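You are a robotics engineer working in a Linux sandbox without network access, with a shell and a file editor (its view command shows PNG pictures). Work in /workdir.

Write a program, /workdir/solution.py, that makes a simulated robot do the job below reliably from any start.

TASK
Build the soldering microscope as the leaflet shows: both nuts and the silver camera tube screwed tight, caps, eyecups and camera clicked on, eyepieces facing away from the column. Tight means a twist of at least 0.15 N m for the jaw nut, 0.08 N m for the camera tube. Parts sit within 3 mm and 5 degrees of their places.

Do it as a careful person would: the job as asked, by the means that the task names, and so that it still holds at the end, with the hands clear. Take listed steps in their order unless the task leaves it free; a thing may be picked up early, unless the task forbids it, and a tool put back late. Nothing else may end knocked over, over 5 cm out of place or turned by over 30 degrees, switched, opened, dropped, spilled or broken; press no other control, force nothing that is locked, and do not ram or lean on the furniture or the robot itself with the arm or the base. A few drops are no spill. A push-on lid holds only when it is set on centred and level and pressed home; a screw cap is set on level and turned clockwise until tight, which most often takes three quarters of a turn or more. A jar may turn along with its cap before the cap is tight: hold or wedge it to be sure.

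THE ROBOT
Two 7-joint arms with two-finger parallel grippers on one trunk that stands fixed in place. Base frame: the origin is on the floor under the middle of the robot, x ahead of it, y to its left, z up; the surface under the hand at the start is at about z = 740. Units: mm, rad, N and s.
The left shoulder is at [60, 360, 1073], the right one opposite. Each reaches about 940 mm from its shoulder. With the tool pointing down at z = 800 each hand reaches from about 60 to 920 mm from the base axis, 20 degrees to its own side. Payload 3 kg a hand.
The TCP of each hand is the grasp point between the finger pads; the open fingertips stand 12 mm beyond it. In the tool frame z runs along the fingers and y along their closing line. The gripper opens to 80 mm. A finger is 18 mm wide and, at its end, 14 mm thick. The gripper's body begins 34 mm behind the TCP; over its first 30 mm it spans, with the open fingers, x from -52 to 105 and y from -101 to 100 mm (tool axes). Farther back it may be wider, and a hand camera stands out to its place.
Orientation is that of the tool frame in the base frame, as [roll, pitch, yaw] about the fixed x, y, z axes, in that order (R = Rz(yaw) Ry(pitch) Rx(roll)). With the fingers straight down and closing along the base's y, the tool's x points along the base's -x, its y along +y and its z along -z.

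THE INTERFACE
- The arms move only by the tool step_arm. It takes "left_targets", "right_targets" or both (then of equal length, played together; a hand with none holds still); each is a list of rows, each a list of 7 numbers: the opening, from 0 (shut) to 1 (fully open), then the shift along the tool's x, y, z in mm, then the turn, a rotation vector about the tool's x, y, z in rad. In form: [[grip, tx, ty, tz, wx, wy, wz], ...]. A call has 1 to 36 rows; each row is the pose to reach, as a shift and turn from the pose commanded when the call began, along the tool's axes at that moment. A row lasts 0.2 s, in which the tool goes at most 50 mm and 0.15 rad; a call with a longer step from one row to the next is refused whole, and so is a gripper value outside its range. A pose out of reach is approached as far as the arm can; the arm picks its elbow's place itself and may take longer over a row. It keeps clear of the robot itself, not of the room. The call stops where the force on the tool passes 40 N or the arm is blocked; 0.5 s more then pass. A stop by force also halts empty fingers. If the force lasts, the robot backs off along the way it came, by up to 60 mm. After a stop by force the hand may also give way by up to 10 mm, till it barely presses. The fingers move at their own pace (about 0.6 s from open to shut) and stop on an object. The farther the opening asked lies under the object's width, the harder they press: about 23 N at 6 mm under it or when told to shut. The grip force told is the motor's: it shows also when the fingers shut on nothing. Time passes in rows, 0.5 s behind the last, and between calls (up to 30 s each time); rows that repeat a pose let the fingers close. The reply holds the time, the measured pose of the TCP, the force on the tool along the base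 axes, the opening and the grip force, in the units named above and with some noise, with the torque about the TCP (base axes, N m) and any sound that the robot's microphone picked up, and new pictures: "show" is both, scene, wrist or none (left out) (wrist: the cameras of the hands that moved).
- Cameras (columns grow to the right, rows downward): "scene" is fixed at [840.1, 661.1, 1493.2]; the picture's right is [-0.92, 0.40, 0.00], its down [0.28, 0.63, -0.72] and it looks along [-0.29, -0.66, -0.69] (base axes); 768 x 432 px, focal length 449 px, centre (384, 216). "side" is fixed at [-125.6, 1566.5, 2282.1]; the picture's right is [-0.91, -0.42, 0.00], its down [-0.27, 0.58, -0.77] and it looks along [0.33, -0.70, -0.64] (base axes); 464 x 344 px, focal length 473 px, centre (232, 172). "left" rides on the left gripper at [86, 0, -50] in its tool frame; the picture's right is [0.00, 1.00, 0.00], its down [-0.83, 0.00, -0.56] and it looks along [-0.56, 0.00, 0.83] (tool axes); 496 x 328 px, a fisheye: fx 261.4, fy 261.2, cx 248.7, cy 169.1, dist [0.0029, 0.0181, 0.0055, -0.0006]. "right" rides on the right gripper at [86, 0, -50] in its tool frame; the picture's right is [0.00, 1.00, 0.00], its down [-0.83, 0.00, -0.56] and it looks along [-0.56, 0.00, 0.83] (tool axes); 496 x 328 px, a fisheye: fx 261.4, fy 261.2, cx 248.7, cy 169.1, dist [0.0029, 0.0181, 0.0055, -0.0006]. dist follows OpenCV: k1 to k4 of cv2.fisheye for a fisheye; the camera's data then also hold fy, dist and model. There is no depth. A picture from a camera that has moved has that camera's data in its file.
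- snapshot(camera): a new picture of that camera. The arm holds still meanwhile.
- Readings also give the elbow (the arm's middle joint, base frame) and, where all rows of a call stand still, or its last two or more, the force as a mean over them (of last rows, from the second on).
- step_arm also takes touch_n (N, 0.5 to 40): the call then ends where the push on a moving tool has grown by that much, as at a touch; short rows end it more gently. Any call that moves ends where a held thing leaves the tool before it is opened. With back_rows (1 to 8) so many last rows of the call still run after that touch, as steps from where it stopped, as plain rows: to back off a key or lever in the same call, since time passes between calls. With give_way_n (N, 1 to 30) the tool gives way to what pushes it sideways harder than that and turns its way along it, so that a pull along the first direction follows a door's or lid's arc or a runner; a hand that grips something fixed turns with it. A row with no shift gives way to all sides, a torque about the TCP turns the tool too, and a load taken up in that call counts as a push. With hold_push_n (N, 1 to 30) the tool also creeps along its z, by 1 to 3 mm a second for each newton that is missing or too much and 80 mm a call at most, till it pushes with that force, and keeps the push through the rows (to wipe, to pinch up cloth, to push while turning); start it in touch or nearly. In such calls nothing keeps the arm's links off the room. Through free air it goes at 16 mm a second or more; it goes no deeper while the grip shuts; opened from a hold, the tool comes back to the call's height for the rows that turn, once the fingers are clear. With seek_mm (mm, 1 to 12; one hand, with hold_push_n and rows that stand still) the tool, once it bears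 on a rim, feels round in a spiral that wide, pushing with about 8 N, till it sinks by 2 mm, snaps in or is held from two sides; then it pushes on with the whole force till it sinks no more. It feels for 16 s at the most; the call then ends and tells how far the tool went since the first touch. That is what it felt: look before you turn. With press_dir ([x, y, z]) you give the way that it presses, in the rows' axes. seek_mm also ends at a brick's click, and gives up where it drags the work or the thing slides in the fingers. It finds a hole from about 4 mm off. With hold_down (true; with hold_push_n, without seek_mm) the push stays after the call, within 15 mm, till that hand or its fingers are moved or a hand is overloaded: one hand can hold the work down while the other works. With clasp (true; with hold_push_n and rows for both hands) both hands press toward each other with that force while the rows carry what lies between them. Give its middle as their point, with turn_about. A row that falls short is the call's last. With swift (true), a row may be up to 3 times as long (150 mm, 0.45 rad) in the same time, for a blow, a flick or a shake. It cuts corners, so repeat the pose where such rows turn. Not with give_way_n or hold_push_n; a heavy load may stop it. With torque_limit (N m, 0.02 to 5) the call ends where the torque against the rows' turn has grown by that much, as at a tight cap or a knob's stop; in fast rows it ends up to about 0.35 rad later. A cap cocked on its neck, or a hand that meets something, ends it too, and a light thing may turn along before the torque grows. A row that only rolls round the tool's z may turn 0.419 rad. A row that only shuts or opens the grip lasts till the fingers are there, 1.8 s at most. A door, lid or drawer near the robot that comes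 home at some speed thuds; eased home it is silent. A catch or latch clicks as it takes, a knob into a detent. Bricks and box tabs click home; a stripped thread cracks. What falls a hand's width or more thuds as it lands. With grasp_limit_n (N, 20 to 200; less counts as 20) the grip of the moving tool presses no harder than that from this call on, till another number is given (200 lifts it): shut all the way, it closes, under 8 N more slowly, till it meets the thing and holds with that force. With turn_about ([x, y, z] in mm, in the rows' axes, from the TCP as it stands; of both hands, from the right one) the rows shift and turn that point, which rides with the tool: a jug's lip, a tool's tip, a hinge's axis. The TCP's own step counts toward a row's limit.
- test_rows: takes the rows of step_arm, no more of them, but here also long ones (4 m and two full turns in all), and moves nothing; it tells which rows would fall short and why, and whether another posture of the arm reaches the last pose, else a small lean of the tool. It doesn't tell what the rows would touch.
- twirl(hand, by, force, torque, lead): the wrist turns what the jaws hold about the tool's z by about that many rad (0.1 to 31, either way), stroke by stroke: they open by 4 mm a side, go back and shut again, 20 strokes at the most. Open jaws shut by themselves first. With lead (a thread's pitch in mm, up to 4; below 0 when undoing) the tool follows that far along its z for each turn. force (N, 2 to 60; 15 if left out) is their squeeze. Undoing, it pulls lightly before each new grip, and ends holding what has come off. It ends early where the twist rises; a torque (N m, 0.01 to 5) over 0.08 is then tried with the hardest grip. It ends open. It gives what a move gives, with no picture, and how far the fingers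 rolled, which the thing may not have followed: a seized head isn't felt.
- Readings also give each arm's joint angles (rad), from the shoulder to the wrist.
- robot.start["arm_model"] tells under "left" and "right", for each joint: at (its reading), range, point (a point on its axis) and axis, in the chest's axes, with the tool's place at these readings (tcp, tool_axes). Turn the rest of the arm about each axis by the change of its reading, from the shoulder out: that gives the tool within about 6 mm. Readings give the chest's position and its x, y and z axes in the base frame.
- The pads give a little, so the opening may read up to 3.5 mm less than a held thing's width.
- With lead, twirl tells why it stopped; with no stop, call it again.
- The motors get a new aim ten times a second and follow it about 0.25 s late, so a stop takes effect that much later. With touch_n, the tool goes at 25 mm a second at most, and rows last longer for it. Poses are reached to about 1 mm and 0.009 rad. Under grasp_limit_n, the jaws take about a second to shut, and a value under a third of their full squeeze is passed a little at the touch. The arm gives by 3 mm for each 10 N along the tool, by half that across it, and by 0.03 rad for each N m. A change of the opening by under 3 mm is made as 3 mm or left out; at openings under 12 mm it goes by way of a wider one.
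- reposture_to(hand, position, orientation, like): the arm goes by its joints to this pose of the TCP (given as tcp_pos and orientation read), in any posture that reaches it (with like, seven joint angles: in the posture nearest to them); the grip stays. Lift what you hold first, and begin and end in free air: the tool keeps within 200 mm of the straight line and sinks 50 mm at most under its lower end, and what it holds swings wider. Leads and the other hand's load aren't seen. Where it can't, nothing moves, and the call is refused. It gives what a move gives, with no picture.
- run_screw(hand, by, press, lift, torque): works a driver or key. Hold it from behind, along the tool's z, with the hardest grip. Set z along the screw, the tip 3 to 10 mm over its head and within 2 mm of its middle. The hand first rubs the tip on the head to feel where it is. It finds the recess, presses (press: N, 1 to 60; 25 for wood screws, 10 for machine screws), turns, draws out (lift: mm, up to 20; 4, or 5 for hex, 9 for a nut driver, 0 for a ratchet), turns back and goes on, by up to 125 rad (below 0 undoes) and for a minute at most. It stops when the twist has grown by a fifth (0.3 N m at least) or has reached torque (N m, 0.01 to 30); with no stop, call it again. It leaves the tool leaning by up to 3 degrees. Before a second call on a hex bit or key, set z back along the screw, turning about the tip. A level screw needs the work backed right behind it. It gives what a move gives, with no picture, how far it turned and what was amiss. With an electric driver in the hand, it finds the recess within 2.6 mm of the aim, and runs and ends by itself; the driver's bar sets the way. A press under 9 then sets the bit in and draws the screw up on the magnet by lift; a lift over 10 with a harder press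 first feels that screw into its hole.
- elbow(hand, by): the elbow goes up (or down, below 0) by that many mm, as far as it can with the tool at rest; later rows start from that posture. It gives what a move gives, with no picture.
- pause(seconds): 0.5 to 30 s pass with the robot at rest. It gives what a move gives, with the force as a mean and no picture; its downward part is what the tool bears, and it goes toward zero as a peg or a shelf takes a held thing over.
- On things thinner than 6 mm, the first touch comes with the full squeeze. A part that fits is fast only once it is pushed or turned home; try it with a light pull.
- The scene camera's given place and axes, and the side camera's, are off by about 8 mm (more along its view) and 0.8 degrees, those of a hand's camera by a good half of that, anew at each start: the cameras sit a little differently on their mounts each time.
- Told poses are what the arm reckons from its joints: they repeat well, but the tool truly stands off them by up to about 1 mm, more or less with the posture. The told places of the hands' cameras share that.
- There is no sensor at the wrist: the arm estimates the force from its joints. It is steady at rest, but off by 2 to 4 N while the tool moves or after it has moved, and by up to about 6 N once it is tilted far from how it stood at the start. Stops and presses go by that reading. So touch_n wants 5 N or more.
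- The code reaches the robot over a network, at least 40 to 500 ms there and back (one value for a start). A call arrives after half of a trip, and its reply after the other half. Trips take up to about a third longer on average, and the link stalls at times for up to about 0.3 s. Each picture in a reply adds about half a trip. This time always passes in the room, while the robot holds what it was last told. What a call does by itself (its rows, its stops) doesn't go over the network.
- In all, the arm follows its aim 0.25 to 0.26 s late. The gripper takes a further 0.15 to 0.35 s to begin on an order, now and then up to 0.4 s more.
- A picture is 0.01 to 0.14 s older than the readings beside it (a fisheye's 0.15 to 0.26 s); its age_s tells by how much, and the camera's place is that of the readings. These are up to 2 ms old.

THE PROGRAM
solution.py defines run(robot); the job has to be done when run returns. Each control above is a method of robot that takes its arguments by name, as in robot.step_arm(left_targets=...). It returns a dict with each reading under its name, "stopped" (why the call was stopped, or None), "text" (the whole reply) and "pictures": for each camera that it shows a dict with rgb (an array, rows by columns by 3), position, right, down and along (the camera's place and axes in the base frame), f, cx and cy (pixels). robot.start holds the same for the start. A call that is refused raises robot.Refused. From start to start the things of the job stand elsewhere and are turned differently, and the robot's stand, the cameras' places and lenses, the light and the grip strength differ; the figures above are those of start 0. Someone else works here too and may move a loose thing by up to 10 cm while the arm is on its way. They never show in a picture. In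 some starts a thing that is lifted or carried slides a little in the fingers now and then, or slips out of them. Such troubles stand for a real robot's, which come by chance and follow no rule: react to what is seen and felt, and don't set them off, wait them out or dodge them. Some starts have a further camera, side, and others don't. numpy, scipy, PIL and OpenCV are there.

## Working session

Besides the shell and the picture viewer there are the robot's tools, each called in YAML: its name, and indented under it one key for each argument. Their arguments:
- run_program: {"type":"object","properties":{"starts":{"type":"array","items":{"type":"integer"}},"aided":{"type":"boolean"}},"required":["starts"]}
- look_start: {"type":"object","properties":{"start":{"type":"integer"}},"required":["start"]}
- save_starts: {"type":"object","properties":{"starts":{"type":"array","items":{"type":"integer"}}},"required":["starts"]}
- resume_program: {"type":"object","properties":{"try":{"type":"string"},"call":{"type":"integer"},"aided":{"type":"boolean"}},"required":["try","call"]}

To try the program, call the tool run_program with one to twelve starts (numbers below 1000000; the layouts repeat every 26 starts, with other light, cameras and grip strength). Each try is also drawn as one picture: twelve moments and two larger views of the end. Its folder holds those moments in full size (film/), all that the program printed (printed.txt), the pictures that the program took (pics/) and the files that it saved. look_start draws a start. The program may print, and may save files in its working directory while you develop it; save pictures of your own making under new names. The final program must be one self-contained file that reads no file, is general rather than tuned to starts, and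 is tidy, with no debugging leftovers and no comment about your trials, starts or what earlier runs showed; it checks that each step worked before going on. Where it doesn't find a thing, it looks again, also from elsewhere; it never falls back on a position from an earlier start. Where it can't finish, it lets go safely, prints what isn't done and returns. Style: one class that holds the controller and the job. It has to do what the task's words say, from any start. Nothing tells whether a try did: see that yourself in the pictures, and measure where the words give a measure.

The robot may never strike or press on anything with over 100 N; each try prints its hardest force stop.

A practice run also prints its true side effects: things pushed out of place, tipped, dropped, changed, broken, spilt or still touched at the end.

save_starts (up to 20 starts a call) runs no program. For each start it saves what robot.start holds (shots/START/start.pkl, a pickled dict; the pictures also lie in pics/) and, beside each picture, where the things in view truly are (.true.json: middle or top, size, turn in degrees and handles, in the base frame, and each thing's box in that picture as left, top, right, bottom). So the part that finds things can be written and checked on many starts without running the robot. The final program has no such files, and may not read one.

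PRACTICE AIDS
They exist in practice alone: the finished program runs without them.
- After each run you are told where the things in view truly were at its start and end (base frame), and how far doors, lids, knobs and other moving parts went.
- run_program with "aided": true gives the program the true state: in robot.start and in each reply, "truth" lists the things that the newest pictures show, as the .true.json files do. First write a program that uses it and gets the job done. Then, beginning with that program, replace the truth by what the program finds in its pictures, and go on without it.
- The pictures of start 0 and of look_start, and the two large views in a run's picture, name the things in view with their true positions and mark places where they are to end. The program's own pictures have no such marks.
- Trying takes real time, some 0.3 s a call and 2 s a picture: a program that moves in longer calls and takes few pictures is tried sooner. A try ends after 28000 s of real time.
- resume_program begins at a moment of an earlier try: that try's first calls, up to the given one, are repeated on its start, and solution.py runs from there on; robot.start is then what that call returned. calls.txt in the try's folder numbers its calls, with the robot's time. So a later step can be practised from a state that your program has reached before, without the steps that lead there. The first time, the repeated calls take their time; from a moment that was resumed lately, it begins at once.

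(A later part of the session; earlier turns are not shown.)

```bash
cd /workdir; cat dev/j4_hands.py dev/j5_screw.py
```

```text
    # ------------------------------------------------------------ close looks

    def with_load(self, view):
        thing = self.held[view.hand]
        if thing is None:
            return view
        return changed_view(view, placed(SHAPES[thing.kind], view.tool @ thing.in_hand))

    def sight(self, things, views, doubt, axes, start=np.eye(4)):
        """Fits things to the views as one body. Its pose is the move that corrects them."""
        return fit(join(*map(solids_of, things)), start, doubt,
                   [self.with_load(view) for view in views], self.scene(*things), axes)

    def carried_by(self, root):
        """A thing and all that is built on it."""
        return [root, *[t for thing in self.things if thing.support is root for t in self.carried_by(thing)]]

    def move(self, root, T):
        for thing in self.carried_by(root):
            thing.T = rigid(T @ thing.T)

    def locate(self, thing, views, doubt, axes=None, needed=FAINT):
        """Corrects a thing's pose by close views. Tells whether they show it."""
        item = self.sight([thing], views, doubt, thing.T if axes is None else axes)
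        if item.support > needed:
            self.move(thing, item.T)
        return item.support > needed

    def body_of(self, thing):
        """The head, which turns in its seat, if the thing is built on it, and else the base."""
        return thing if thing.kind in ("head", "base") else self.body_of(thing.support)

    def near(self, support, mouth):
        """The things that are fast to a support round a place."""
        return [thing for thing in self.carried_by(self.body_of(support))
                if distances(solids_of(thing), mouth[:3, 3]) < 40]

    def locate_work(self, support, mouth, views):
        """Corrects the pose of all that is fast to a support by how it looks round a place."""
        body = self.body_of(support)
        if body.kind == "head":
            doubt, axes = [1.5, 1.5, 0.8, 0.008, 0.008, 0.05], body.T @ pose(z=80)
        else:
            lean = 0.008 if "column" in self.built else 0.001
            doubt, axes = [1.5, 1.5, 0.8, lean, lean, 0.01], mouth
        item = self.sight(self.near(support, mouth), views, doubt, axes)
        if item.support > FAINT:
            self.move(body, item.T)
        return item.support > FAINT

    def look_round(self, hand, things, mouth):
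        """A view from where the tool is, and the two nearby that best fix things round a place."""
        first, scene = self.look(hand), self.obstacles(hand)
        solids, others = join(*map(solids_of, things)), self.scene(*things)
        points, start, q = self.riding_points(hand), self.aim[hand], self.joints(hand)
        across = unit(start[:3, 1] - mouth[:3, 2] * (start[:3, 1] @ mouth[:3, 2]))
        options = []
        for sideways in (-55, -20, 20, 55):
            for ahead in (-60, -30, 0, 30, 60):
                T = shifted(start, sideways * across + ahead * np.cross(across, mouth[:3, 2]))
                if carried_clearance(points, np.array([T, (T + start) / 2]), scene).min() > 12:
                    view = changed_view(self.with_load(first), join(), T @ inverse(start))
                    options.append((T, information(view, solids, others, mouth)))
        known = np.diag(np.array([2, 2, 1, 0.01, 0.01, 0.01]) ** -2.0)
        known += information(self.with_load(first), solids, others, mouth)
        views, usual = [first], self.posture(hand, start, scene, q, 3.0)[0]
        while options and len(views) < 3:
            best = np.argmin([np.linalg.inv(known + gain)[:2, :2].trace() for _, gain in options])
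            T, gain = options.pop(best)
            if self.posture(hand, T, scene, q, 3.0)[0] < usual + 1.5:
                if len(views) > 1 and carried_clearance(points, (T + self.aim[hand])[None] / 2, scene)[0] < 12:
                    self.glide(hand, start)
                views.append(self.look(hand, T))
                known += gain
                options = [option for option in options if np.linalg.norm(option[0] - T) > 38]
        self.glide(hand, start)
        return views

    def holds(self, hand):
        """Whether the opening fits the part. A rubber cup gives way, so there it tells nothing."""
        thing = self.held[hand]
        return thing.kind == "cup" or -4 < self.now[hand + "_grip_width"] - thing.origin.grip.width < 3

    def gauge(self, hand, views):
        """Corrects how the thing sits in the fingers: as before, or slid a little or far."""
        thing, tool = self.held[hand], views[-1].tool
        if not self.holds(hand):
            raise RuntimeError(f"the {thing.kind} is not held")
        riding = [changed_view(view, self.scene(), tool @ inverse(view.tool)) for view in views]
        best, needed = None, FAINT
        for shift, lean in ((0.2, 0.012), (2.5, 0.06), (6.0, 0.15)):
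            item = fit(SHAPES[thing.kind], tool @ thing.in_hand, [shift, 0.4, shift, 0.006, lean, 0.006],
                       riding, join(), tool)
            if item.support > needed:
                best, needed = item, 1.15 * item.support
        if best:
            thing.in_hand = inverse(tool) @ best.T

    # ------------------------------------------------------------ taking and putting

    def grasp(self, hand, T, grip):
        """Goes down on a part at that pose and shuts the fingers."""
        goal = T @ grip.T
        self.glide(hand, goal, step=5, touch_n=8)
        if np.linalg.norm(self.tool(hand)[:3, 3] - goal[:3, 3]) > 3:
            raise RuntimeError("the fingers met something")
        self.glide(hand, opening=grip.width - SQUEEZE)

    def pick(self, plan):
        thing, stance = plan.thing, plan.take
        hand, turn = stance.hand, inverse(thing.T) @ stance.T
        upright = KIT[thing.kind].turns == 0 and abs(thing.T[2, 2]) > 0.7
        self.reach_for(stance)
        doubt, views = level_doubt(3, 1e-4 if upright else 0.05, 0.7), []
        for height in (stance.way, 25 * unit(stance.way)):
            views.append(self.look(hand, shifted(thing.T @ turn @ stance.grip.T, height)))
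            place = thing.T[:3, 3]
            if not self.locate(thing, views[-1:], doubt, pose(*place)):
                self.forget(thing, place)
                raise RuntimeError(f"the {thing.kind} is not where it was")
        if np.linalg.norm(thing.T[:3, 3] - place) < 3:
            self.locate(thing, views, doubt, pose(*place))
        stance.T = thing.T @ turn
        self.grasp(hand, stance.T, stance.grip)
        thing.origin, thing.in_hand = stance, inverse(self.tool(hand)) @ stance.T
        thing.in_hand[1, 3] = 0
        self.held[hand] = thing
        if not self.holds(hand):
            raise RuntimeError(f"the {thing.kind} is not in the fingers")
        self.back_off(hand)
        self.gauge(hand, [self.look(hand)])

    def ease_off(self, hand, way):
        """Draws back till the tool no longer pushes along a way."""
        push = max(-way @ self.now[hand + "_wrist_force"], 0)
        self.glide(hand, shifted(self.aim[hand], -way * GIVE * push), step=3, rest=1)
        self.aim[hand] = self.tool(hand)

    def press(self, hand, way, force, **options):
        """Pushes along a way with a force, and eases off again."""
        self.glide(hand, rest=4, hold_push_n=force, press_dir=(way @ self.aim[hand][:3, :3]).tolist(), **options)
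        self.ease_off(hand, way)

    def press_home(self, hand, way):
        """Pushes harder and harder till there is a click. Tells whether there was one."""
        for force in (12, 18, 24, 30):
            if not self.clicked():
                self.press(hand, way, force)
        return self.clicked()

    def clicked(self):
        return any("snap" in sound or "click" in sound for sound in self.sounds)

    def lower(self, hand, T, depth):
        """Brings the held part straight to a pose, feeling its way over the last so many mm."""
        goal, way = T @ inverse(self.held[hand].in_hand), unit(self.stance[hand].way)
        self.glide(hand, shifted(goal, way * (depth + 3)), step=8, rest=1)
        goal = self.aim[hand] @ inverse(self.tool(hand)) @ goal
        legs = [(depth - 8, 1.5, 7), (8, 5, 9)] if depth > 22 else []
        for height, pace, force in [*legs, (-3, 1.5, 7)]:
            if not self.glide(hand, shifted(goal, way * height), step=pace, touch_n=force):
                break

    def release(self, hand, T):
        """Lets go of the part, which is then at that pose, and draws back."""
        thing, self.held[hand] = self.held[hand], None
        thing.T = T
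        self.glide(hand, opening=opening_for(self.stance[hand].grip))
        self.back_off(hand)

    def set_down(self, stance):
        hand, thing = stance.hand, self.held[stance.hand]
        self.reach_for(stance)
        self.gauge(hand, [self.look(hand)])
        self.lower(hand, stance.T, 35)
        self.ease_off(hand, -unit(stance.way))
        thing.lift = thing.lift if stance is thing.origin else None
        self.release(hand, stance.T)

    def insert(self, hand, step, seat):
        """Lines the held part up with its seat and puts it in. Tells whether it went far enough."""
        thing, support = self.held[hand], self.built[step.support]
        slack = np.clip(step.lead / 4, 2.5, 7)

        def mouth():
            return support.T @ seat @ pose(z=step.lead)

        def short():
            return (inverse(support.T @ seat) @ self.tool(hand) @ thing.in_hand)[2, 3] - step.thread

        views = self.look_round(hand, self.near(support, mouth()), mouth())
        self.gauge(hand, views)
        self.locate_work(support, mouth(), views)
        self.locate(support, views, [0.5, 0.5, 0.3, 0.004, 0.004, 0.008 if KIT[support.kind].turns else 1e-4], mouth())
        way = mouth()[:3, 2]
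        self.stance[hand].way = way * np.linalg.norm(self.stance[hand].way)
        self.gauge(hand, [self.look(hand, mouth() @ pose(z=12) @ inverse(thing.in_hand))])
        self.sounds = []
        self.lower(hand, support.T @ seat @ pose(z=step.thread), step.lead - step.thread)
        if short() > slack + 1.5 * step.click:
            self.press(hand, -way, 8, seek_mm=3)
        else:
            self.ease_off(hand, -way)
        if short() > slack + 0.5 + 2 * step.click:
            return False
        thing.fast = step.click and self.press_home(hand, -way)
        return True

    def put(self, plan, step):
        thing, support, hand = plan.thing, self.built[step.support], plan.put.hand
        seat = inverse(support.T) @ plan.put.T
        self.reach_for(plan.put)
        for _ in range(3):
            if self.insert(hand, step, seat):
                break
            self.back_off(hand)
        else:
            raise RuntimeError("it does not go on")
        seat, thing.lift = step.seat @ pose(z=step.thread), plan.put.way
        self.release(hand, support.T @ seat)
        views = self.look_round(hand, [thing], thing.T)
        self.locate_work(support, thing.T, views)
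        thing.T = support.T @ seat
        doubt = [1.5, 1.5, 2, 0.015, 0.015, 0.02 if KIT[thing.kind].turns else 1e-4]
        if not self.locate(thing, views, doubt, needed=HINT):
            self.forget(thing, thing.T[:3, 3])
            raise RuntimeError("it has not stayed in its place")
        off = to_twist(inverse(support.T @ seat) @ thing.T)
        self.note("off", step.name, off * [1, 1, 1, 57, 57, 57])
        if not thing.fast and (np.linalg.norm(off[:3]) > 3 + 1.5 * step.click or np.linalg.norm(off[3:]) > 5 * DEG):
            raise RuntimeError("it does not sit right")
        thing.T = thing.T @ pose(z=-off[2])
        thing.support = support
        self.built[step.name] = thing

    # ------------------------------------------------------------ screwing, pressing and straightening

    def offset(self, step):
        """The shift and turn by which a built part is off its seat."""
        return to_twist(inverse(self.built[step.support].T @ step.seat) @ self.built[step.name].T)

    def come_over(self, step, options, turns, height):
        """Takes a hand over a built part with one of these grips, and looks where the part is now.

        Returns the stance and the part's pose, as it is to be held, on its support.
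        """
        thing, support = self.built[step.name], self.built[step.support]
        seats = [support.T @ step.seat @ pose(z=height) @ turn for turn in turns]
        stance = self.best_stance(options, seats, 55 * seats[0][:3, 2], self.scene(thing))
        if stance.cost > MOST_AWKWARD:
            raise RuntimeError(f"no hand can get at the {step.name}")
        seat = inverse(support.T) @ stance.T
        self.reach_for(stance)
        self.locate_work(support, thing.T, self.look_round(stance.hand, self.near(support, thing.T), thing.T))
        return stance, seat

    def free_turns(self, hand, T, grip, scene, most):
        """The angles, at most so far apart, between which a hand can turn a part about its z."""
        body, fingers = hand_points(opening_for(grip))
        ends = []
        for sign in (-1, 1):
            angle, q = 0.0, self.joints(hand)
            usual = self.posture(hand, T @ grip.T, scene, q, 1.0)[0]
            while abs(angle) < most:
                tool = T @ pose(yaw=angle + 0.1 * sign) @ grip.T
                cost, q = self.posture(hand, tool, scene, q, 1.0)
                if (cost > usual + 1 or carried_clearance(body, tool[None], scene)[0] < 8
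                        or carried_clearance(fingers, tool[None], scene)[0] < 0.5):
                    break
                angle += 0.1 * sign
            ends.append(angle)
        if ends[1] - ends[0] <= most:
            return ends
        middle = np.clip(0, ends[0] + most / 2, ends[1] - most / 2)
        return middle - most / 2, middle + most / 2

    def stroke(self, step, hand, grip, T, start, angle, **options):
        """Grips a part at that pose, turns it clockwise and lets go. Tells whether it turned freely."""
        self.glide(hand, T @ pose(yaw=start) @ grip.T)
        self.glide(hand, opening=grip.width - SQUEEZE)
        if self.now[hand + "_grip_width"] < grip.width - 4:
            self.forget(self.built.pop(step.name), T[:3, 3])
            raise RuntimeError("it has come off its stud")
        free = self.glide(hand, T @ pose(yaw=start - angle) @ grip.T, **options)
        twist = self.now[hand + "_ft_torque"][2]
        self.glide(hand, opening=opening_for(grip))
        self.note("stroke", round(angle, 1), free, round(twist - self.now[hand + "_ft_torque"][2], 2))
        return free

    def screw(self, step):
        """Turns a part down its thread stroke by stroke, till it takes its torque twice running.

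        The last strokes are short, and on the tube the pads then lie across the way in which the
        head, which is loose in the objective, drags it along. The arm springs back from a stop,
        so a plain stroke comes last.
        """
        thing, support = self.built[step.name], self.built[step.support]
        height = np.clip(self.offset(step)[2], 0, step.thread)
        height = step.thread if height > step.thread - 1.5 else height
        turns = [pose(), pose(yaw=PI)] if step.kind == "tube" else symmetries(step.kind)
        stance, seat = self.come_over(step, GRIPS[step.kind], turns, height)
        hand, grip, T = stance.hand, stance.grip, support.T @ seat
        self.glide(hand, T @ pose(z=20) @ grip.T)
        self.glide(hand, T @ grip.T, step=5, touch_n=8)
        low, high = self.free_turns(hand, T, grip, self.scene(thing), 2.8)
        if high - low < 0.3:
            raise RuntimeError("there is no room to turn it")
        self.note("screw", hand, grip.tilt / DEG, round(low, 1), round(high, 1), height)
        left, stops = 2 * PI * height, 0
        while stops < 3 and left > -12:
            angle = min(max(left - 1.5, 0.4), high - low)
            limit = {"torque_limit": step.torque + (0.06 if left > -6 else 0.03)} if left < 1.9 and stops < 2 else {}
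            T = support.T @ seat @ pose(z=max(left, 0) / (2 * PI) - height)
            free = self.stroke(step, hand, grip, T, np.clip(angle / 2, low + angle, high), angle, **limit)
            stops = 0 if free and stops < 2 else stops + 1
            left -= angle
        self.note("SCREWED", step.name, stops, round(left, 1))
        thing.T, thing.fast = support.T @ step.seat, stops == 3
        self.glide(hand, opening=grip.width + 4 * JAW_PLAY if step.kind == "tube" else None)
        self.back_off(hand)
        if step.kind == "tube":
            self.locate_head(hand)
        if not thing.fast:
            self.locate(thing, self.look_round(hand, [thing], thing.T), [1, 1, 3, 0.01, 0.01, 1e-4])
            raise RuntimeError("it does not get tight")

    def push_home(self, step):
        """Presses a part with the fingertips till it clicks."""
        thing, support = self.built[step.name], self.built[step.support]
        stance, seat = self.come_over(step, PUSHES[step.kind], symmetries(step.kind), 0)
        hand, T = stance.hand, support.T @ seat
        self.glide(hand, T @ pose(z=9) @ stance.grip.T, step=15)
        self.sounds = []
        self.glide(hand, T @ pose(z=-3) @ stance.grip.T, step=1.5, touch_n=7)
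        thing.fast = self.press_home(hand, -T[:3, 2])
        self.back_off(hand)
        if not thing.fast:
            thing.support = None
            del self.built[step.name]
            raise RuntimeError("it does not click")

    def head_error(self):
        return wrap(heading(self.built["base"].T) - heading(self.built["head"].T))

    def locate_head(self, hand):
        """Finds how far the head has been turned."""
        head = self.built["head"]
        group, top = self.carried_by(head), head.T @ pose(-20, 0, 100)
        views = self.look_round(hand, group, top)
        turns = [head.T @ pose(yaw=yaw) @ inverse(head.T) for yaw in np.arange(-96, 37, 12) * DEG]
        item = max((self.sight(group, views, [1, 1, 0.6, 0.008, 0.008, 0.1], head.T, turn) for turn in turns),
                   key=lambda item: item.support)
        if item.support < HINT:
            raise RuntimeError("the head is not seen")
        self.move(head, item.T)

    def head_handles(self):
        """The kind and pose of the outermost round thing on each eye tube."""
        for name, tube in zip(("first", "second"), EYE_TUBES):
            outer = self.built.get(name + " cup") or self.built.get(name + " eyepiece")
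            yield (outer.kind, outer.T) if outer else ("eyepiece", self.built["head"].T @ tube @ pose(z=-41))

    def straighten_head(self):
        """Turns the head till the eyepieces face away from the column."""
        head = self.built["head"]
        for _ in range(5):
            self.note("head error", round(self.head_error() / DEG, 1))
            if abs(self.head_error()) < 2 * DEG:
                return
            angle = np.clip(self.head_error(), -0.7, 0.7)
            turn, best = head.T @ pose(yaw=angle) @ inverse(head.T), SimpleNamespace(cost=MOST_AWKWARD)
            scene, rest = self.scene(), self.scene(*self.carried_by(head))
            for kind, T in self.head_handles():
                for hand, grip, spin in product(HANDS, GRIPS[kind], symmetries(kind)[::2]):
                    stance = self.stances(hand, grip, [T @ spin], 45 * T[:3, 2], scene)
                    if stance.cost < best.cost:
                        after = self.stances(hand, grip, [turn @ T @ spin], 45 * turn[:3, :3] @ T[:3, 2], rest)
                        stance.cost = max(stance.cost, after.cost)
                        best = min(best, stance, key=lambda stance: stance.cost)
            if best.cost == MOST_AWKWARD:
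                raise RuntimeError("no hand can get at the head")
            hand, hold = best.hand, inverse(head.T) @ best.T
            self.reach_for(best)
            self.locate_work(head, best.T, self.look_round(hand, self.carried_by(head), best.T))
            self.glide(hand, head.T @ hold @ pose(z=25) @ best.grip.T)
            self.grasp(hand, head.T @ hold, best.grip)
            angle = np.clip(self.head_error(), -0.7, 0.7)
            for share in np.linspace(0, 1, 2 + int(abs(angle) / 0.15))[1:]:
                self.glide(hand, head.T @ pose(yaw=share * angle) @ hold @ best.grip.T, step=4)
            self.move(head, head.T @ pose(yaw=angle) @ inverse(head.T))
            best.way = 45 * (head.T @ hold)[:3, 2]
            best.high = shifted(self.aim[hand], best.way)
            self.glide(hand, opening=opening_for(best.grip))
            self.back_off(hand)
            self.locate_head(hand)
        raise RuntimeError("the head does not stay straight")
```

```bash
cd /workdir; cat dev/j6_job.py dev/aid.py dev/log.py dev/r1.py tools/mock.py tools/rec.py tools/ed.py tools/events.py tools/tr.sh
```

```text
    # ------------------------------------------------------------ the job

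    def recover(self):
        """Brings the hands into free air, and puts back what they hold."""
        for hand in HANDS:
            thing, stance = self.held[hand], self.stance[hand]
            if thing and (not self.holds(hand) or "left the tool" in self.now["text"]):
                self.held[hand] = None
                self.forget(thing, self.tool(hand)[:3, 3])
            if stance:
                if not self.held[hand] and self.opening[hand] < opening_for(stance.grip):
                    self.glide(hand, opening=opening_for(stance.grip))
                self.back_off(hand)
            if self.held[hand]:
                self.set_down(thing.origin)

    def persist(self, action, *arguments):
        """Tries an action again and again, each time from a safe state."""
        for tries_left in range(5, -1, -1):
            try:
                self.recover()
                return action(*arguments)
            except RuntimeError as trouble:
                self.note("TROUBLE", trouble)
                if not tries_left:
                    raise

    def prepare(self, step):
        """A plan for a step. Till there is one, the part or its neighbours are set aside."""
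        for _ in range(5):
            self.account_for_parts()
            goal = self.built[step.support].T @ step.seat
            goals, axis = [goal @ turn for turn in symmetries(step.kind)], goal[:3, 2]
            things = self.loose(step.kind)
            things = [thing for thing in things if thing.lift is not None] or things
            for hover in (50, 27):
                plan = self.plan(things, goals, axis * (step.lead + hover))
                if plan:
                    return plan
            self.set_aside(things[0], goals, axis * (step.lead + hover))
        raise RuntimeError(f"no hand can bring the {step.name} to its place")

    def do(self, step):
        if step.name not in self.built:
            if step.kind in ("holder", "column", "arm", "head"):
                self.make_room()
            plan = self.prepare(step)
            self.pick(plan)
            self.put(plan, step)
        thing = self.built[step.name]
        if step.thread and not thing.fast:
            self.screw(step)
        if step.click and not thing.fast:
            self.push_home(step)
        if step is STEPS[-1]:
            self.locate_head(next(hand for hand in HANDS if self.stance[hand]))
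        if step.kind == "tube" or step is STEPS[-1]:
            self.straighten_head()

    def build(self):
        done = 0
        try:
            self.persist(self.survey)
            for step in STEPS:
                self.persist(self.do, step)
                done += 1
        except RuntimeError as trouble:
            print(f"Stopped, as {trouble}. Not done: {', '.join(step.name for step in STEPS[done:])}.")
        self.persist(self.rest)

    def rest(self):
        for hand in HANDS:
            self.park(hand)


def run(robot):
    MicroscopeBuilder(robot).build()

# ---- practice only
import pickle,json,time,os
np.set_printoptions(precision=2,suppress=True,linewidth=170)
def truth_things(things):
    out=[]
    for t in things:
        x,y,z=t['centre']; a=t['yaw']*DEG; T=pose(x,y,740,a); n=t['name']
        m={'microscope base':[('base',pose(yaw=PI/2))],'board holder':[('holder',pose())],'phone circuit board':[('board',pose(z=12)),('tray',pose())],
           'holder jaw':[('jaw',pose(4.4,yaw=PI))],'square column':[('column',pose(z=5)),('block',pose())],'height sleeve':[('sleeve',pose())],
           'focus arm':[('arm',pose(yaw=PI/2)@pose(61.5))],'ring light':[('ring',pose())],'objective lens':[('lens',pose())],
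           'microscope head':[('head',pose(yaw=PI/2)@pose(11.3,0,4)),('stand',pose(yaw=PI/2)@pose(11.3))],'eyepiece':[('eyepiece',pose())],'jaw nut':[('nut',pose())],'column cap':[('cap',pose())]}.get(n,[])
        out+=[SimpleNamespace(kind=k,T=T@o) for k,o in m]
    return out

# ---- practice only: logging and checkpoints
import traceback,sys
REC=[]; TR=[]; NC=[0]; VERB=[False]; MB=MicroscopeBuilder; BRIEF=[]
def _t(line): open('trace.txt','a').write(line+'\n')
def _note(self,*a):
    line=' '.join(str(x) for x in a); _t('* '+line)
    if a[0] in('TROUBLE','ASIDE','SEARCH','SCREWED') or VERB[0]: BRIEF.append(f'#{NC[0]} '+line)
MB.note=_note
_call=MB.call
def _c(self,control,**o):
    try: r=_call(self,control,**o)
    finally: NC[0]+=1
    if 'truth' in r and r['pictures']: TR.append((NC[0],r['truth'],[(t.kind,t.T.copy(),next((h for h in HANDS if self.held[h] is t),None),getattr(t,'in_hand',None)) for t in self.things],{h:self.tool(h) for h in HANDS}))
    h=o.get('hand') or ('left' if 'left_targets' in o else 'right')
    if control!='snapshot':
        t=r['text']; extra=' | '.join(l for l in t.split('\n') if not l.startswith(('left_','right_','left joints','right joints','clock','chest','Picture','picture')) and l.strip())
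        _t(f"  #{NC[0]} {control[:5]} {h[0]} {[k for k in o if k not in('hand','left_targets','right_targets','position','orientation','like')]} p={np.array(r[h+'_tcp_pos'])} F={np.array(r[h+'_wrist_force'])} Tz={r[h+'_ft_torque'][2]} w={r[h+'_grip_width']} g={r[h+'_finger_force']} t={r['clock']} {extra.replace('; the commanded pose now lies on the row'+chr(39)+'s line, as far along as the tool got','').replace('the force on the tool changed by as much as was asked','touch')[:400]}")
        if 'heard' in extra and 'snap' not in extra: BRIEF.append(f'#{NC[0]} '+extra[extra.index('heard'):][:30])
    return r
MB.call=_c
_look=MB.look
def _l(self,hand,goal=None):
    v=_look(self,hand,goal); v.n=NC[0]; v.key=float(v.image[::37,::41].sum()); return v
MB.look=_l
_fit=fit
def fit(shape,T,doubt,views,scene,axes=None):
    it=_fit(shape,T,doubt,views,scene,axes); f=sys._getframe(1); loc=f.f_locals
    while f.f_code.co_name in('sight','<genexpr>','locate'): f=f.f_back
    who=f.f_code.co_name
    if who!='candidates':
        kind=[k for k in SHAPES if SHAPES[k] is shape]; kind=kind[0] if kind else '+'.join(t.kind for t in loc.get('things',[]))
        REC.append(dict(who=who,kind=kind,shape=shape,T0=T,T=it.T,doubt=doubt,axes=axes,scene=scene,support=it.support,call=NC[0],views=[{k:x for k,x in vars(v).items() if k not in('image','layers')} for v in views]))
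        _t(f"  [{len(REC)-1}] {who} {kind} sup {it.support:.2f} seen {it.seen:.0f} move {it.move*[1,1,1,57,57,57]} err {it.error[:3]}")
    return it
def _wrap(name,before=None,after=None):
    old=getattr(MB,name)
    def new(self,*a,**k):
        if before: before(self,*a,**k)
        r=old(self,*a,**k)
        return after(self,r,*a,**k) if after else r
    setattr(MB,name,new)
def _cands(self,r,kind,*a):
    r=list(r); _t(f'  cand {kind} '+' '.join(f'{i.T[0,3]:.0f},{i.T[1,3]:.0f}:{i.support:.2f}/{i.rival:.2f}' for i in r)); return r
_wrap('candidates',after=_cands)
_wrap('pick',lambda b,p:b.note('pick',p.thing.kind,p.thing.T[:3,3],p.take.hand,round(p.take.grip.tilt/DEG),p.take.grip.T[:3,3],p.take.grip.skew,round(p.take.cost,1),round(p.put.cost,1)))
_wrap('set_down',lambda b,s:b.note('ASIDE',b.held[s.hand].kind,s.T[:2,3].round()))
_wrap('look_about',lambda b,p:b.note('SEARCH',[k for k in KIT if b.missing(k)],p[:2].round()))
_wrap('push_home',lambda b,s:b.note('TROUBLE push_home',s.name) or BRIEF.append(f'#{NC[0]} push_home {s.name}'))
_wrap('persist',lambda b,f,*a:save(b,a[0].name if a else f.__name__))
def _short(self,r,hand,step,seat):
    self.note('inserted',r,to_twist(inverse(self.built[step.support].T@seat)@self.tool(hand)@self.held[hand].in_hand)*[1,1,1,57,57,57],self.sounds)
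    if not r: BRIEF.append(f'#{NC[0]} not in: {step.name}')
    return r
_wrap('insert',after=_short)
_gauge=MB.gauge
def _g(self,hand,views):
    t=self.held[hand]; a=t.in_hand.copy(); _gauge(self,hand,views); d=to_twist(t.in_hand@inverse(a))
    if np.linalg.norm(d[:3])>1 or np.linalg.norm(d[3:])>0.03: BRIEF.append(f'#{NC[0]} slid {t.kind} {(d*[1,1,1,57,57,57]).round(0).astype(int)[[0,2,4]]}')
MB.gauge=_g
def save(b,name):
    pickle.dump(({k:v for k,v in vars(b).items() if k not in('robot',)}|{'now':{k:v for k,v in b.now.items() if k not in('pictures','truth')}},NC[0]),open(f'ck_{name.replace(" ","_")}.pkl','wb')); _t(f"== before {name} call {NC[0]} clock {b.now['clock']} cpu {time.process_time():.0f}")
def load(robot,path):
    b=MB.__new__(MB); d,NC[0]=pickle.load(open(path,'rb')); vars(b).update(d); b.robot=robot; b.now=d.get('now',{})|dict(robot.start); b.sounds=[]
    if 'stance' not in d:
        b.stance=dict.fromkeys(HANDS); b.hints={k:[] for k in KIT}; b.chance=np.random.default_rng(0)
        for t in b.things: t.T=rigid(t.T); t.support=None; t.lift=None; t.fast=False
        for st in STEPS:
            if st.name in b.built: b.built[st.name].support=b.built[st.support]; b.built[st.name].fast=True
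    return b
def finish(b):
    save(b,'end'); pickle.dump(REC,open('rec.pkl','wb')); pickle.dump(TR,open('truth.pkl','wb')); open('brief.txt','w').write('; '.join(BRIEF)); print('; '.join(BRIEF)[-500:]); print('calls',NC[0],'clock',b.now['clock'],'cpu',round(time.process_time()))
def guarded(b,f):
    try: f()
    except Exception: traceback.print_exc(file=sys.stdout)
    finish(b)
def run(robot):
    b=MB(robot); guarded(b,b.build)
def resume(robot,run,name,last=None):
    import glob
    b=load(robot,glob.glob(f'/workdir/runs/{run}_*')[0]+f'/ck_{name.replace(" ","_")}.pkl'); names=[s.name for s in STEPS]
    def go():
        for st in STEPS[names.index(name) if name in names else 0:names.index(last)+1 if last else None]: b.persist(b.do,st)
    guarded(b,go)
def run(robot):
    b=load(robot,'/workdir/runs/028_start10/ck_sleeve.pkl'); h='left'; arm=b.arms[h]
    def go(q,tag):
        q=np.array(q); T=arm_links(arm,q)[2][0]
        try:
            r=b.call('reposture_to',hand=h,position=T[:3,3].tolist(),orientation=Rotation.from_matrix(T[:3,:3]).as_euler('xyz').tolist(),like=q.tolist()); print(tag,'ok',T[:3,3].round(),T[:3,2].round(1),r['stopped'],r['clock']); return True
        except RuntimeError as e: print(tag,'REFUSED',T[:3,3].round(),T[:3,2].round(1)); return False
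    a=b.joints(h); c=np.array([0.62,0.67,-0.09,1.38,-1.71,0.44,-1.19]); up=np.array([0,-.3,0,0,0,0,0]); print(a)
    for s in (1,.8,.6,.4,.3,.2,.1):
        if go(a+s*(c-a),f'share {s}'): go(a,'  back'); break
    go(a+up,'up')
    for s in (1,.8,.6,.4,.3,.2,.1):
        if go(a+up+s*(c-a),f'up share {s}'): go(a+up,'  back'); break
    for s in np.linspace(0,1,11)[1:]: go(a+up+s*(c-a),f'steps {s:.1f}')
    go(c,'down')
exec(open('/workdir/tools/sv.py').read())
exec(compile(''.join(open(f).read() for f in sorted(glob.glob('/workdir/dev/j[0-9]_*.py'))),'jobs','exec'))
MicroscopeBuilder.note=lambda *a:None
def mock(s):
    f=f'/tmp/mock{s}.pkl'
    if s not in SV:
        return from_ck(sorted(f for k in (s,s+26,s+52,s+78) for f in glob.glob(f'/workdir/runs/*_start{k}/ck_holder.pkl')+glob.glob(f'/workdir/runs/*_start{k}/ck_make_room.pkl'))[-1])
    d=pickle.load(open(SV[s],'rb')); b=MicroscopeBuilder(SimpleNamespace(start=d['start'],Refused=KeyError))
    if os.path.exists(f):
        b.things,b.built,b.room,b.bounds,b.mount,b.hints=pickle.load(open(f,'rb'))
    else:
        V,C,m,tr=load_survey(s); b.overview=lambda stray=0:list(V)
        def lf(h,*a):
            k=[i for i,v in enumerate(C) if v.hand==h]
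            if not k: return []
            v=C.pop(k[0]); v.T=v.tool@b.mount[h]; return [v]
        b.look_from=lf
        t0=time.time(); b.survey(); print('survey',s,round(time.time()-t0),{k:np.round(b.hints[k])[:,:2].tolist() if b.hints[k] else [] for k in KIT if b.missing(k)})
        for t in b.things:
            ts=[u for u in tr if u.kind==t.kind]
            if ts:
                u=min(ts,key=lambda u:np.linalg.norm(u.T[:3,3]-t.T[:3,3])); e=np.linalg.norm(u.T[:2,3]-t.T[:2,3]); n=KIT[t.kind].turns if t.kind in KIT else 0
                a=wrap(heading(t.T)-heading(u.T),2*PI/n)/DEG if n else 0
                if e>2.5 or abs(a)>3: print('   off',t.kind,round(e,1),round(a))
        for u in tr:
            if u.kind in KIT and b.missing(u.kind) and all(np.linalg.norm(u.T[:2,3]-t.T[:2,3])>15 for t in b.things): b.add(u.kind,u.T)
        if b.missing('tube'):
            it=max(b.candidates('tube',V,b.bounds,{}),key=lambda i:i.support-1*(s==4 and i.T[0,3]<845)); b.add('tube',it.T@KIT['tube'].rest)
        pickle.dump((b.things,b.built,b.room,b.bounds,b.mount,b.hints),open(f,'wb'))
    for h in HANDS: park_mock(b,h)
    return b
def from_ck(path,parked=True):
    b=MicroscopeBuilder.__new__(MicroscopeBuilder); d,_=pickle.load(open(path,'rb')); vars(b).update(d); b.now=d.get('now',{}); b.chance=np.random.default_rng(0)
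    if parked:
        for h in HANDS: park_mock(b,h)
    return b
def park_mock(b,h):
    T=parking_pose(b.arms[h]); b.now[h+'_joint angles']=b.arms[h].at; b.now[h+'_joint angles']=b.posture(h,T,BENCH)[1]; b.now[h+'_grip_width']=50
    b.now[h+'_tcp_pos']=T[:3,3]; b.now[h+'_orientation']=Rotation.from_matrix(T[:3,:3]).as_euler('xyz')
exec(open('/workdir/tools/sv.py').read())
from PIL import Image
class Run:
    def __init__(s,n):
        s.d=sorted(glob.glob(f'/workdir/runs/{n}*'))[0]; s.R=pickle.load(open(s.d+'/rec.pkl','rb'))
        s.files=sorted(f for f in glob.glob(s.d+'/pics/*.png'))
    def view(s,d):
        v=SimpleNamespace(**d); f=d.get('file')
        if f is None:
            if not hasattr(s,'J'): s.J=[(f,json.load(open(f[:-3]+'json'))) for f in s.files if f[-8:-4] in('left','ight')]
            fs=sorted((x for x in s.J if v.hand in x[0]),key=lambda x:np.linalg.norm(np.array(x[1]['position'])-apply(v.tool,[86,0,-50]))+100*np.linalg.norm(np.array(x[1]['right'])-v.tool[:3,1]))
            f=fs[0][0]
            if 'key' in d: f=min((x[0] for x in fs[:4]),key=lambda f:abs(cv2.GaussianBlur(np.array(Image.open(f).convert('RGB'),np.float32),(0,0),0.6)[::37,::41].sum()-d['key']))
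        v.image=cv2.GaussianBlur(np.array(Image.open(f).convert('RGB'),np.float32),(0,0),0.6); v.file=f; return v
    def show(s,i,half=60,sc=3,which=None,raw=False,centre=None):
        r=s.R[i]; out=[]
        for k,d in enumerate(r['views']):
            if which is not None and k not in [w%len(r['views']) for w in which]: continue
            v=s.view(d); S=placed(r['shape'],r['T']); c=S['T'][:,:3,3].mean(0) if centre is None else apply(r['T'],centre)
            if raw: out.append(overlay(v,None,None,c,half,sc,label=f'{i} raw'))
            out.append(overlay(v,S,r['scene'],c,half,sc,label=f"{i} {r['who']} {r['kind']} {r['support']:.2f}"))
        return out
def sub(f,a,b):
    f='/workdir/dev/'+f+('' if f.endswith('.py') else '.py'); s=open(f).read(); assert s.count(a)==1,(f,a,s.count(a)); open(f,'w').write(s.replace(a,b))
import glob,re,sys,numpy as np
for n in sys.argv[1:]:
  for f in sorted(glob.glob(f'/workdir/runs/{n}*/trace.txt')):
    out=[]; kind=None; t0=None; picks=0; carried=0
    for l in open(f):
        if l.startswith('* pick'): kind=l.split()[2]; t0=None; continue
        m=re.match(r'  #(\d+) (\w+) (\w) (\[.*?\]) p=\[(.*?)\].* w=([\d.]+) g=([\d.]+) t=([\d.]+) (.*)',l)
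        if not m or not kind: continue
        z,w,g,t=float(m[5].split()[2]),float(m[6]),float(m[7]),float(m[8])
        if t0 is None:
            if g>1.5: t0,g0,w0,z0,tp,k=t,g,w,z,t,0; picks+=1; hand=m[3]
            continue
        if m[3]!=hand: continue
        k+=1
        if 'left the tool' in m[9]: out.append(f'{kind}:DROP k{k} {tp-t0:.0f}-{t-t0:.0f}s z{z-740:.0f}'); kind=None
        elif g<1 and w>w0+6: carried+=t-t0; kind=None
        elif kind!='cup' and (abs(g-g0)>3.5 or abs(w-w0)>0.6) and 'hold_push' not in m[4]: out.append(f'{kind}:k{k} {tp-t0:.0f}-{t-t0:.0f}s g{g0:.0f}>{g:.0f} w{w-w0:+.1f}')
        g0,tp=g,t; w0=w if g>1 else w0
    print(f.split('/')[3],picks,round(carried),'; '.join(out)[:600])
#!/bin/bash
# tr.sh run from to : trace between call numbers
awk -v a=$2 -v b=$3 '/^  #[0-9]+ /{n=substr($1,2)+0} n>=a&&n<=b' runs/$1/trace.txt | sed -e 's/  */ /g' -e 's/ t=[0-9.]*//' -e 's/step_ //' -e "s/\['show'\]/L/" -e 's/\[\] //' -e 's/ err \[.*//' -e 's/stops so far.*//' -e 's/the commanded pose.*//' | cut -c1-${4:-170}
```

```bash
cd /workdir; cat runs/02[89]_*/brief.txt runs/03*_*/brief.txt | tr ';' '\n' | grep slid | sed 's/#[0-9]* slid//' | tr -s ' ' | tr '\n' ';' | cut -c1-2500; echo; grep -n "pick arm" runs/031_start17/trace.txt; grep "^== before" runs/031_start17/trace.txt | tail -5; cat tools/sv.py | head -40
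```

```text
 board [0 3 0]; jaw [ 0 0 -3]; column [ 0 -2 1]; jaw [-2 2 -2]; column [-1 1 0]; holder [ 0 1 -4]; column [-1 -2 0]; column [-3 0 1]; cap [ 0 -1 2]; jaw [-1 1 -3]; jaw [ 0 -1 2]; jaw [-2 4 0]; column [-2 1 0]; arm [ 0 1 -10]; cap [-1 0 3]; jaw [-1 -1 3]; board [-2 1 0]; cap [0 2 1]; ring [-1 1 0]; jaw [-2 1 -1]; cap [ 1 -1 2]; ring [0 1 0]; cup [-12 10 -12]; jaw [-2 3 -4]; column [-1 1 0]; column [-1 -1 -1]; arm [ 0 0 -4]; arm [ 0 0 -4]; jaw [-4 4 4]; column [0 6 0]; eyepiece [ 1 -1 -3]; jaw [ 0 -1 2]; jaw [-1 2 -4]; ring [-1 1 -3]; arm [0 1 4]; tube [-7 12 0]; eyepiece [ 3 -3 -4]; eyepiece [ 2 -2 -2]; cup [-2 1 -1]; cup [-2 2 0]#48 SEARCH ['jaw'] [501. 409.]; column [ 0 0 -2]; cup [ 0 1 -4]#51 SEARCH ['jaw'] [330. 276.]; board [-2 1 0]; jaw [-2 1 2]; camera [ 1 -1 -1]; eyepiece [ 2 -2 -3]; cup [0 6 2]; cup [ -8 8 -15]; jaw [0 0 3]; nut [ 2 -2 1]; nut [-2 1 -1]; column [-2 -1 1]; column [ 2 -1 0]; cap [ 4 -4 1]; eyepiece [ 3 -2 -4]; cup [ -9 9 -16];

793:* pick arm [527.88 333.88 740.82] left 0 [ 0.  0. 53.] 0.0 0.2 1.6
796:  [147] pick arm sup 0.52 seen 293 move [ 0.4  -0.48 -0.6  -0.    0.    0.04] err [0.32 0.32 0.32]
798:  [148] pick arm sup 0.50 seen 438 move [ 0.62  0.05  0.1  -0.   -0.    0.02] err [0.3  0.3  0.28]
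799:  [149] pick arm sup 0.51 seen 729 move [-0.28 -0.01 -0.08 -0.   -0.   -0.02] err [0.27 0.26 0.25]
816:* pick arm [535.6  329.59 740.01] left 0 [ 0.  0. 53.] 0.0 0.1 1.6
819:  [150] pick arm sup 0.57 seen 303 move [ 0.28 -0.82  0.11 -0.   -0.    0.13] err [0.32 0.32 0.31]
821:  [151] pick arm sup 0.53 seen 436 move [ 0.11  0.06 -0.01 -0.   -0.   -0.06] err [0.3  0.3  0.28]
822:  [152] pick arm sup 0.55 seen 740 move [-0.05 -0.02  0.   -0.   -0.    0.02] err [0.26 0.26 0.25]
== before column call 456 clock 933.2 cpu 125
== before sleeve call 506 clock 1042.1 cpu 131
== before arm call 534 clock 1089.5 cpu 135
== before rest call 1941 clock 3637.6 cpu 319
== before end call 1942 clock 3643.3 cpu 320
exec(open('/workdir/tools/core.py').read()); exec(open('/workdir/dev/aid.py').read())
SV={int(f.split('start')[1].split('/')[0]):f for f in sorted(glob.glob('/workdir/runs/*/survey.pkl'))}
def load_survey(s):
    d=pickle.load(open(SV[s],'rb')); st=d['start']; mount={}
    for h in HANDS: mount[h]=inverse(pose(*st[h+'_tcp_pos'],*st[h+'_orientation'][::-1]))@camera_pose(st['pictures'][h])
    views=[]
    for h,p,tool,w in d['raw']:
        v=make_view(p,tool@mount[h],h,placed(hand_solids(w),tool)); v.tool=tool; views.append(v)
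    truth=truth_things(json.load(open(f'/workdir/shots/{s%26}/pics/000_scene.true.json'))['things'])
    return views[:d['n']],views[d['n']:],mount,truth
def gam(im,g=None):
    g=g or np.percentile(im,97); return (255*np.clip(im[...,::-1]/g,0,1)**0.8).astype(np.uint8)
```

```bash
cd /workdir; tools/tr.sh 031_start17 548 612 200
```

```text
 #548 l L p=[485.3 337.4 847.2] F=[ 0. -0.9 -0.1] Tz=-0.04 w=49.9 g=0.1 
 #549 repos l p=[516.9 315.9 853.6] F=[0.6 0.4 0.8] Tz=-0.21 w=49.9 g=0.1 
 #550 l L p=[516.7 315.9 853.7] F=[0.7 0.4 1. ] Tz=-0.16 w=49.9 g=0.0 
 cand arm 536,330:0.55/0.00 439,508:0.30/0.00 617,498:0.22/0.00
* pick arm [535.6 329.59 740.01] left 0 [ 0. 0. 53.] 0.0 0.1 1.6
 #551 repos l p=[535.6 329.8 862.6] F=[-0.9 -1.4 0.1] Tz=-0.03 w=49.9 g=0.0 
 #552 l L p=[535.5 329.8 862.8] F=[-0.6 -1.4 0.2] Tz=-0.01 w=49.9 g=0.0 
 [150] pick arm sup 0.57 seen 303 move [ 0.28 -0.82 0.11 -0. -0. 0.13]
 #553 l L p=[535.8 328.9 818.2] F=[-0.8 -0.8 0.2] Tz=0.13 w=49.9 g=0.0 
 [151] pick arm sup 0.53 seen 436 move [ 0.11 0.06 -0.01 -0. -0. -0.06]
 [152] pick arm sup 0.55 seen 740 move [-0.05 -0.02 0. -0. -0. 0.02]
 #554 l ['touch_n'] p=[535.7 328.9 793.6] F=[-0.4 0.5 1.1] Tz=-0.14 w=49.9 g=0.1 
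 #555 l p=[535.8 328.9 793.1] F=[-1.2 0.1 1.1] Tz=-0.05 w=39.9 g=23.5 
 #556 l p=[535.7 329.1 807.8] F=[-0.3 0.8 -4.4] Tz=-0.04 w=39.9 g=23.6 
 #557 l p=[535.4 329. 862.6] F=[-0.2 1.1 -5.2] Tz=-0.16 w=39.9 g=23.6 
 #558 l L p=[535.5 328.8 863. ] F=[-0.7 1.1 -5.1] Tz=-0.16 w=39.9 g=23.2 
 [153] gauge arm sup 0.46 seen 499 move [ 0.03 0.46 -0.03 0.08 -0.21 -0.06]
 [154] gauge arm sup 0.46 seen 499 move [ 0.11 0.46 -0.1 0.08 -0.25 -0.06]
 [155] gauge arm sup 0.46 seen 499 move [ 0.11 0.46 -0.11 0.08 -0.25 -0.06]
 #559 repos l p=[535. 329. 899.3] F=[ 0.1 -0.4 -2.4] Tz=-0.07 w=39.9 g=23.7 
 #560 repos l p=[ 583.7 36.3 1061.1] F=[ 0.2 0.6 -3.6] Tz=-0.2 w=39.9 g=23.6 
 #561 l L p=[ 583.7 36.6 1061. ] F=[ 0.4 0.6 -3.5] Tz=-0.19 w=39.9 g=23.0 
 #562 l L p=[ 643.5 92.3 1060.5] F=[ 1.1 -0.9 -3.7] Tz=-0.16 w=39.9 g=23.6 
 #563 l L p=[ 643.7 -18. 1061.7] F=[-0.2 -0.4 -3.8] Tz=-0.05 w=39.9 g=23.3 
 #564 l p=[ 583.4 37.1 1061.7] F=[ 0.1 -0.7 -3.6] Tz=-0.01 w=39.9 g=23.3 
 [156] gauge arm sup 0.44 seen 1518 move [ 0.04 0.23 -0.07 0. -0.23 0.02]
 [157] gauge arm sup 0.44 seen 1516 move [ 0.1 0.23 -0.19 0. -0.25 0.02]
 [158] gauge arm sup 0.44 seen 1516 move [ 0.1 0.23 -0.19 0. -0.25 0.02]
 [159] locate_work column sup 0.26 seen 37 move [ 0.75 -0.05 -0.16 -0.02 -0.1 0.05]
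 [160] insert column sup 0.26 seen 37 move [ 0.01 -0.06 -0.03 -0.01 -0.02 0.02]
 #565 l L p=[ 584.2 35.9 1023.6] F=[ 0.1 0. -3. ] Tz=-0.03 w=39.9 g=28.9 
 [161] gauge arm sup 0.37 seen 471 move [ 0.09 0.03 0.27 -0.03 -4.34 0.05]
 [162] gauge arm sup 0.42 seen 464 move [ 0.53 0.07 0.45 -0.01 -5.14 0.03]
 [163] gauge arm sup 0.42 seen 464 move [ 0.54 0.07 0.45 -0.01 -5.17 0.03]
 #566 l p=[ 584.6 36.4 1014.7] F=[ 0. -0.8 -0.8] Tz=0.07 w=39.8 g=28.8 
 #567 l ['touch_n'] p=[ 585. 36.3 1014.8] F=[ 0.2 -1.1 -1.4] Tz=0.06 w=39.9 g=28.9 
 #568 l ['hold_push_n', 'press_dir', 'seek_mm'] p=[ 581.5 36.2 1003.6] F=[-1.2 -1.3 -0.9] Tz=0.1 w=39.9 g=29.2 the left tool went since the first touch: [-3.4, -0.3, -11.1] | 
 #569 l p=[ 581.5 36.3 1003.6] F=[-1.2 -1.1 -2.1] Tz=0.09 w=39.9 g=28.9 
* inserted False [-2.82 0.07 72.17 -0.09 0.06 -0.01] []
 #570 l p=[ 581.4 35.9 1019.2] F=[-0.4 -0.9 -7.2] Tz=-0.23 w=39.9 g=28.5 
 #571 l p=[ 581.8 36. 1062.2] F=[-0.2 0.3 -3.7] Tz=-0.15 w=39.9 g=28.8 
 #572 l L p=[ 581.7 36.1 1062.2] F=[-0.9 0.2 -3.7] Tz=-0.17 w=39.9 g=29.0 
 #573 l L p=[ 641.8 -18.7 1061.8] F=[ 0.4 0.4 -3.1] Tz=-0.08 w=39.9 g=28.9 heard: thud | 
 #574 l L p=[ 641.5 92. 1061.9] F=[-0.5 -1.3 -1.9] Tz=-0.12 w=39.9 g=28.4 
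 #575 l p=[ 581.9 36. 1061.7] F=[ 0.4 0. -4.2] Tz=-0.17 w=39.9 g=29.2 
 [164] gauge arm sup 0.40 seen 1393 move [ 0.22 0.06 0.36 -0.02 -4.04 -0.07]
 [165] gauge arm sup 0.41 seen 1393 move [ 0.59 0.07 0.77 -0.03 -4.21 -0.08]
 [166] gauge arm sup 0.41 seen 1393 move [ 0.59 0.07 0.77 -0.03 -4.22 -0.08]
 [167] locate_work column sup 0.07 seen 33 move [-0.37 1.37 -0.13 0.01 0. -0.01]
 [168] insert column sup 0.02 seen 32 move [ 0.03 0.01 -0. -0. -0. 0. ]
 #576 l L p=[ 584.8 36.1 1023.9] F=[ 1. -0.8 -3.3] Tz=0.02 w=39.9 g=28.6 
 [169] gauge arm sup 0.39 seen 474 move [ 0.12 0.03 0.13 -0.05 -0.18 -0.08]
 [170] gauge arm sup 0.38 seen 471 move [ 0.3 0.02 0.53 -0.06 0.07 -0.07]
 [171] gauge arm sup 0.38 seen 471 move [ 0.31 0.02 0.54 -0.05 0.07 -0.07]
 #577 l p=[ 585.2 35.9 1015.2] F=[ 0.8 -0.9 -1.9] Tz=0.01 w=39.9 g=29.3 
 #578 l ['touch_n'] p=[ 584.8 36. 1003.3] F=[-0.3 0.5 -1.2] Tz=0.13 w=39.9 g=28.6 
 #579 l ['touch_n'] p=[584.8 35.5 939.2] F=[ 1.3 0.9 -2.3] Tz=0.15 w=39.9 g=29.0 
 #580 l ['touch_n'] p=[585.2 35.4 928.7] F=[-0.1 0.5 -2.2] Tz=0.15 w=39.9 g=28.8 
 #581 l p=[585.3 35.4 929. ] F=[ 0. 0.6 -2.3] Tz=0.14 w=39.9 g=29.1 
* inserted True [ 0.41 -0.55 -2.87 -0.22 0.01 0.02] []
 #582 l p=[585. 35.9 928.8] F=[ 0.3 -0.7 1. ] Tz=-0.04 w=49.9 g=0.1 
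 #583 l p=[584.7 36.1 943.3] F=[ 0.8 -1. -1. ] Tz=-0.21 w=49.9 g=0.1 
 #584 l p=[ 584. 36.1 1060.8] F=[ 0.2 -1. 0.7] Tz=-0.11 w=49.9 g=0.2 
 #585 l L p=[ 584.2 36.1 1060.7] F=[-0.2 -1. 1.2] Tz=-0.07 w=49.9 g=0.1 
 #586 l L p=[ 614.4 91.3 1061. ] F=[-0.5 0.7 -0.5] Tz=-0.08 w=49.9 g=0.0 
 #587 l L p=[ 613.5 -18.5 1061.3] F=[0.1 0.4 1.3] Tz=-0.01 w=49.9 g=0.0 
 #588 l p=[ 584.3 36.1 1059.8] F=[-0.4 -0.9 1. ] Tz=0.04 w=49.9 g=0.0 
 [172] locate_work column+sleeve sup 0.07 seen 56 move [ 1.32 0.13 0.08 -0.02 0.18 0.03]
 [173] put arm sup 0.08 seen 485 move [-1.52 -2.17 -1.85 0.41 -0.94 0.94]
* TROUBLE it has not stayed in its place
* SEARCH ['arm'] [585. 36.]
 #589 repos l p=[592.5 114.7 990.4] F=[ 0. -0.5 -1.1] Tz=0.09 w=49.9 g=0.0 
 #590 repos l p=[592.5 114.5 959.2] F=[-0.1 -0.4 0.9] Tz=0.14 w=49.9 g=0.0 
 #591 l L p=[592.5 114.2 958.9] F=[-0.3 -0.3 1. ] Tz=0.15 w=49.9 g=0.0 
 #592 repos l p=[ 591.8 113.7 1080.6] F=[ 0.4 -0.3 -0.8] Tz=-0.14 w=49.9 g=0.0 
 #593 repos l p=[ 582.4 38.8 1001.6] F=[ 0.4 -0.9 1.5] Tz=-0.06 w=49.9 g=0.0 
 #594 l L p=[ 582.5 39.1 1001.7] F=[ 0.4 -0.9 1.3] Tz=-0.06 w=49.9 g=0.0 
 #595 repos l p=[ 499.8 90.4 1079.9] F=[ 0.6 -0.1 -0.2] Tz=0.03 w=49.9 g=0.0 
 #596 repos l p=[499.4 90.9 916. ] F=[ 1.1 -2.3 0.7] Tz=-0.05 w=49.9 g=0.0 
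 #597 l L p=[499.6 90.6 915.9] F=[ 1.1 -2.3 0.5] Tz=-0.01 w=49.9 g=0.1 
 #598 repos l p=[517. -3.3 989.8] F=[ 0.7 -0.8 -1.5] Tz=-0.12 w=49.9 g=0.0 
 #599 repos l p=[516.9 -3.8 958.9] F=[-0.4 -0.3 0.6] Tz=0.05 w=49.9 g=0.0 
 #600 l L p=[516.8 -3.7 959. ] F=[-0.4 -0.6 0.5] Tz=0.04 w=49.9 g=0.0 
 cand arm 628,76:0.08/0.00 641,-134:0.07/0.00 427,-109:0.05/0.00 612,-104:0.09/0.00 558,170:0.05/0.00 506,166:0.06/0.00 432,181:0.04/0.00
 #601 repos l p=[ 411.6 298.9 1052.1] F=[ 1.5 -0.9 0.9] Tz=-0.16 w=49.9 g=0.1 
 #602 l L p=[ 411.7 298.8 1052.2] F=[ 1.5 -0.8 1. ] Tz=-0.16 w=49.9 g=0.2 
 #603 repos l p=[ 395.1 67.8 1051.7] F=[ 1.7 -0.4 -0.2] Tz=-0.08 w=49.9 g=0.0 
 #604 l L p=[ 394.2 67.1 1051.7] F=[ 1.9 -0.3 0.1] Tz=-0.08 w=49.9 g=0.0 
 #605 repos l p=[ 543.4 38.5 1042.6] F=[-0.6 1.3 1.6] Tz=-0.04 w=49.9 g=0.0 
 #606 l L p=[ 543.4 38.4 1042.8] F=[-0.6 1.2 1.5] Tz=-0.03 w=49.9 g=0.0 
 #607 repos l p=[ 519.8 122. 1049.7] F=[-0.9 -0.9 0. ] Tz=-0.02 w=49.9 g=0.1 
 #608 l L p=[ 519.9 121.6 1049.3] F=[-1. -0.6 0.6] Tz=-0.06 w=49.9 g=0.0 
 #609 repos l p=[ 768.2 134.5 1067.1] F=[0.7 0.2 0.3] Tz=-0.07 w=49.9 g=0.1 
 #610 l L p=[ 768. 134.5 1067.1] F=[0.8 0.2 0.6] Tz=-0.04 w=49.9 g=0.2 
 #611 repos l p=[ 712.8 356.7 1067.3] F=[-0.3 -1.5 -0.7] Tz=-0.11 w=49.9 g=0.1 
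 #612 l L p=[ 712.9 356.5 1067.3] F=[-0.4 -1.4 -0.7] Tz=-0.1 w=49.9 g=0.1 
```

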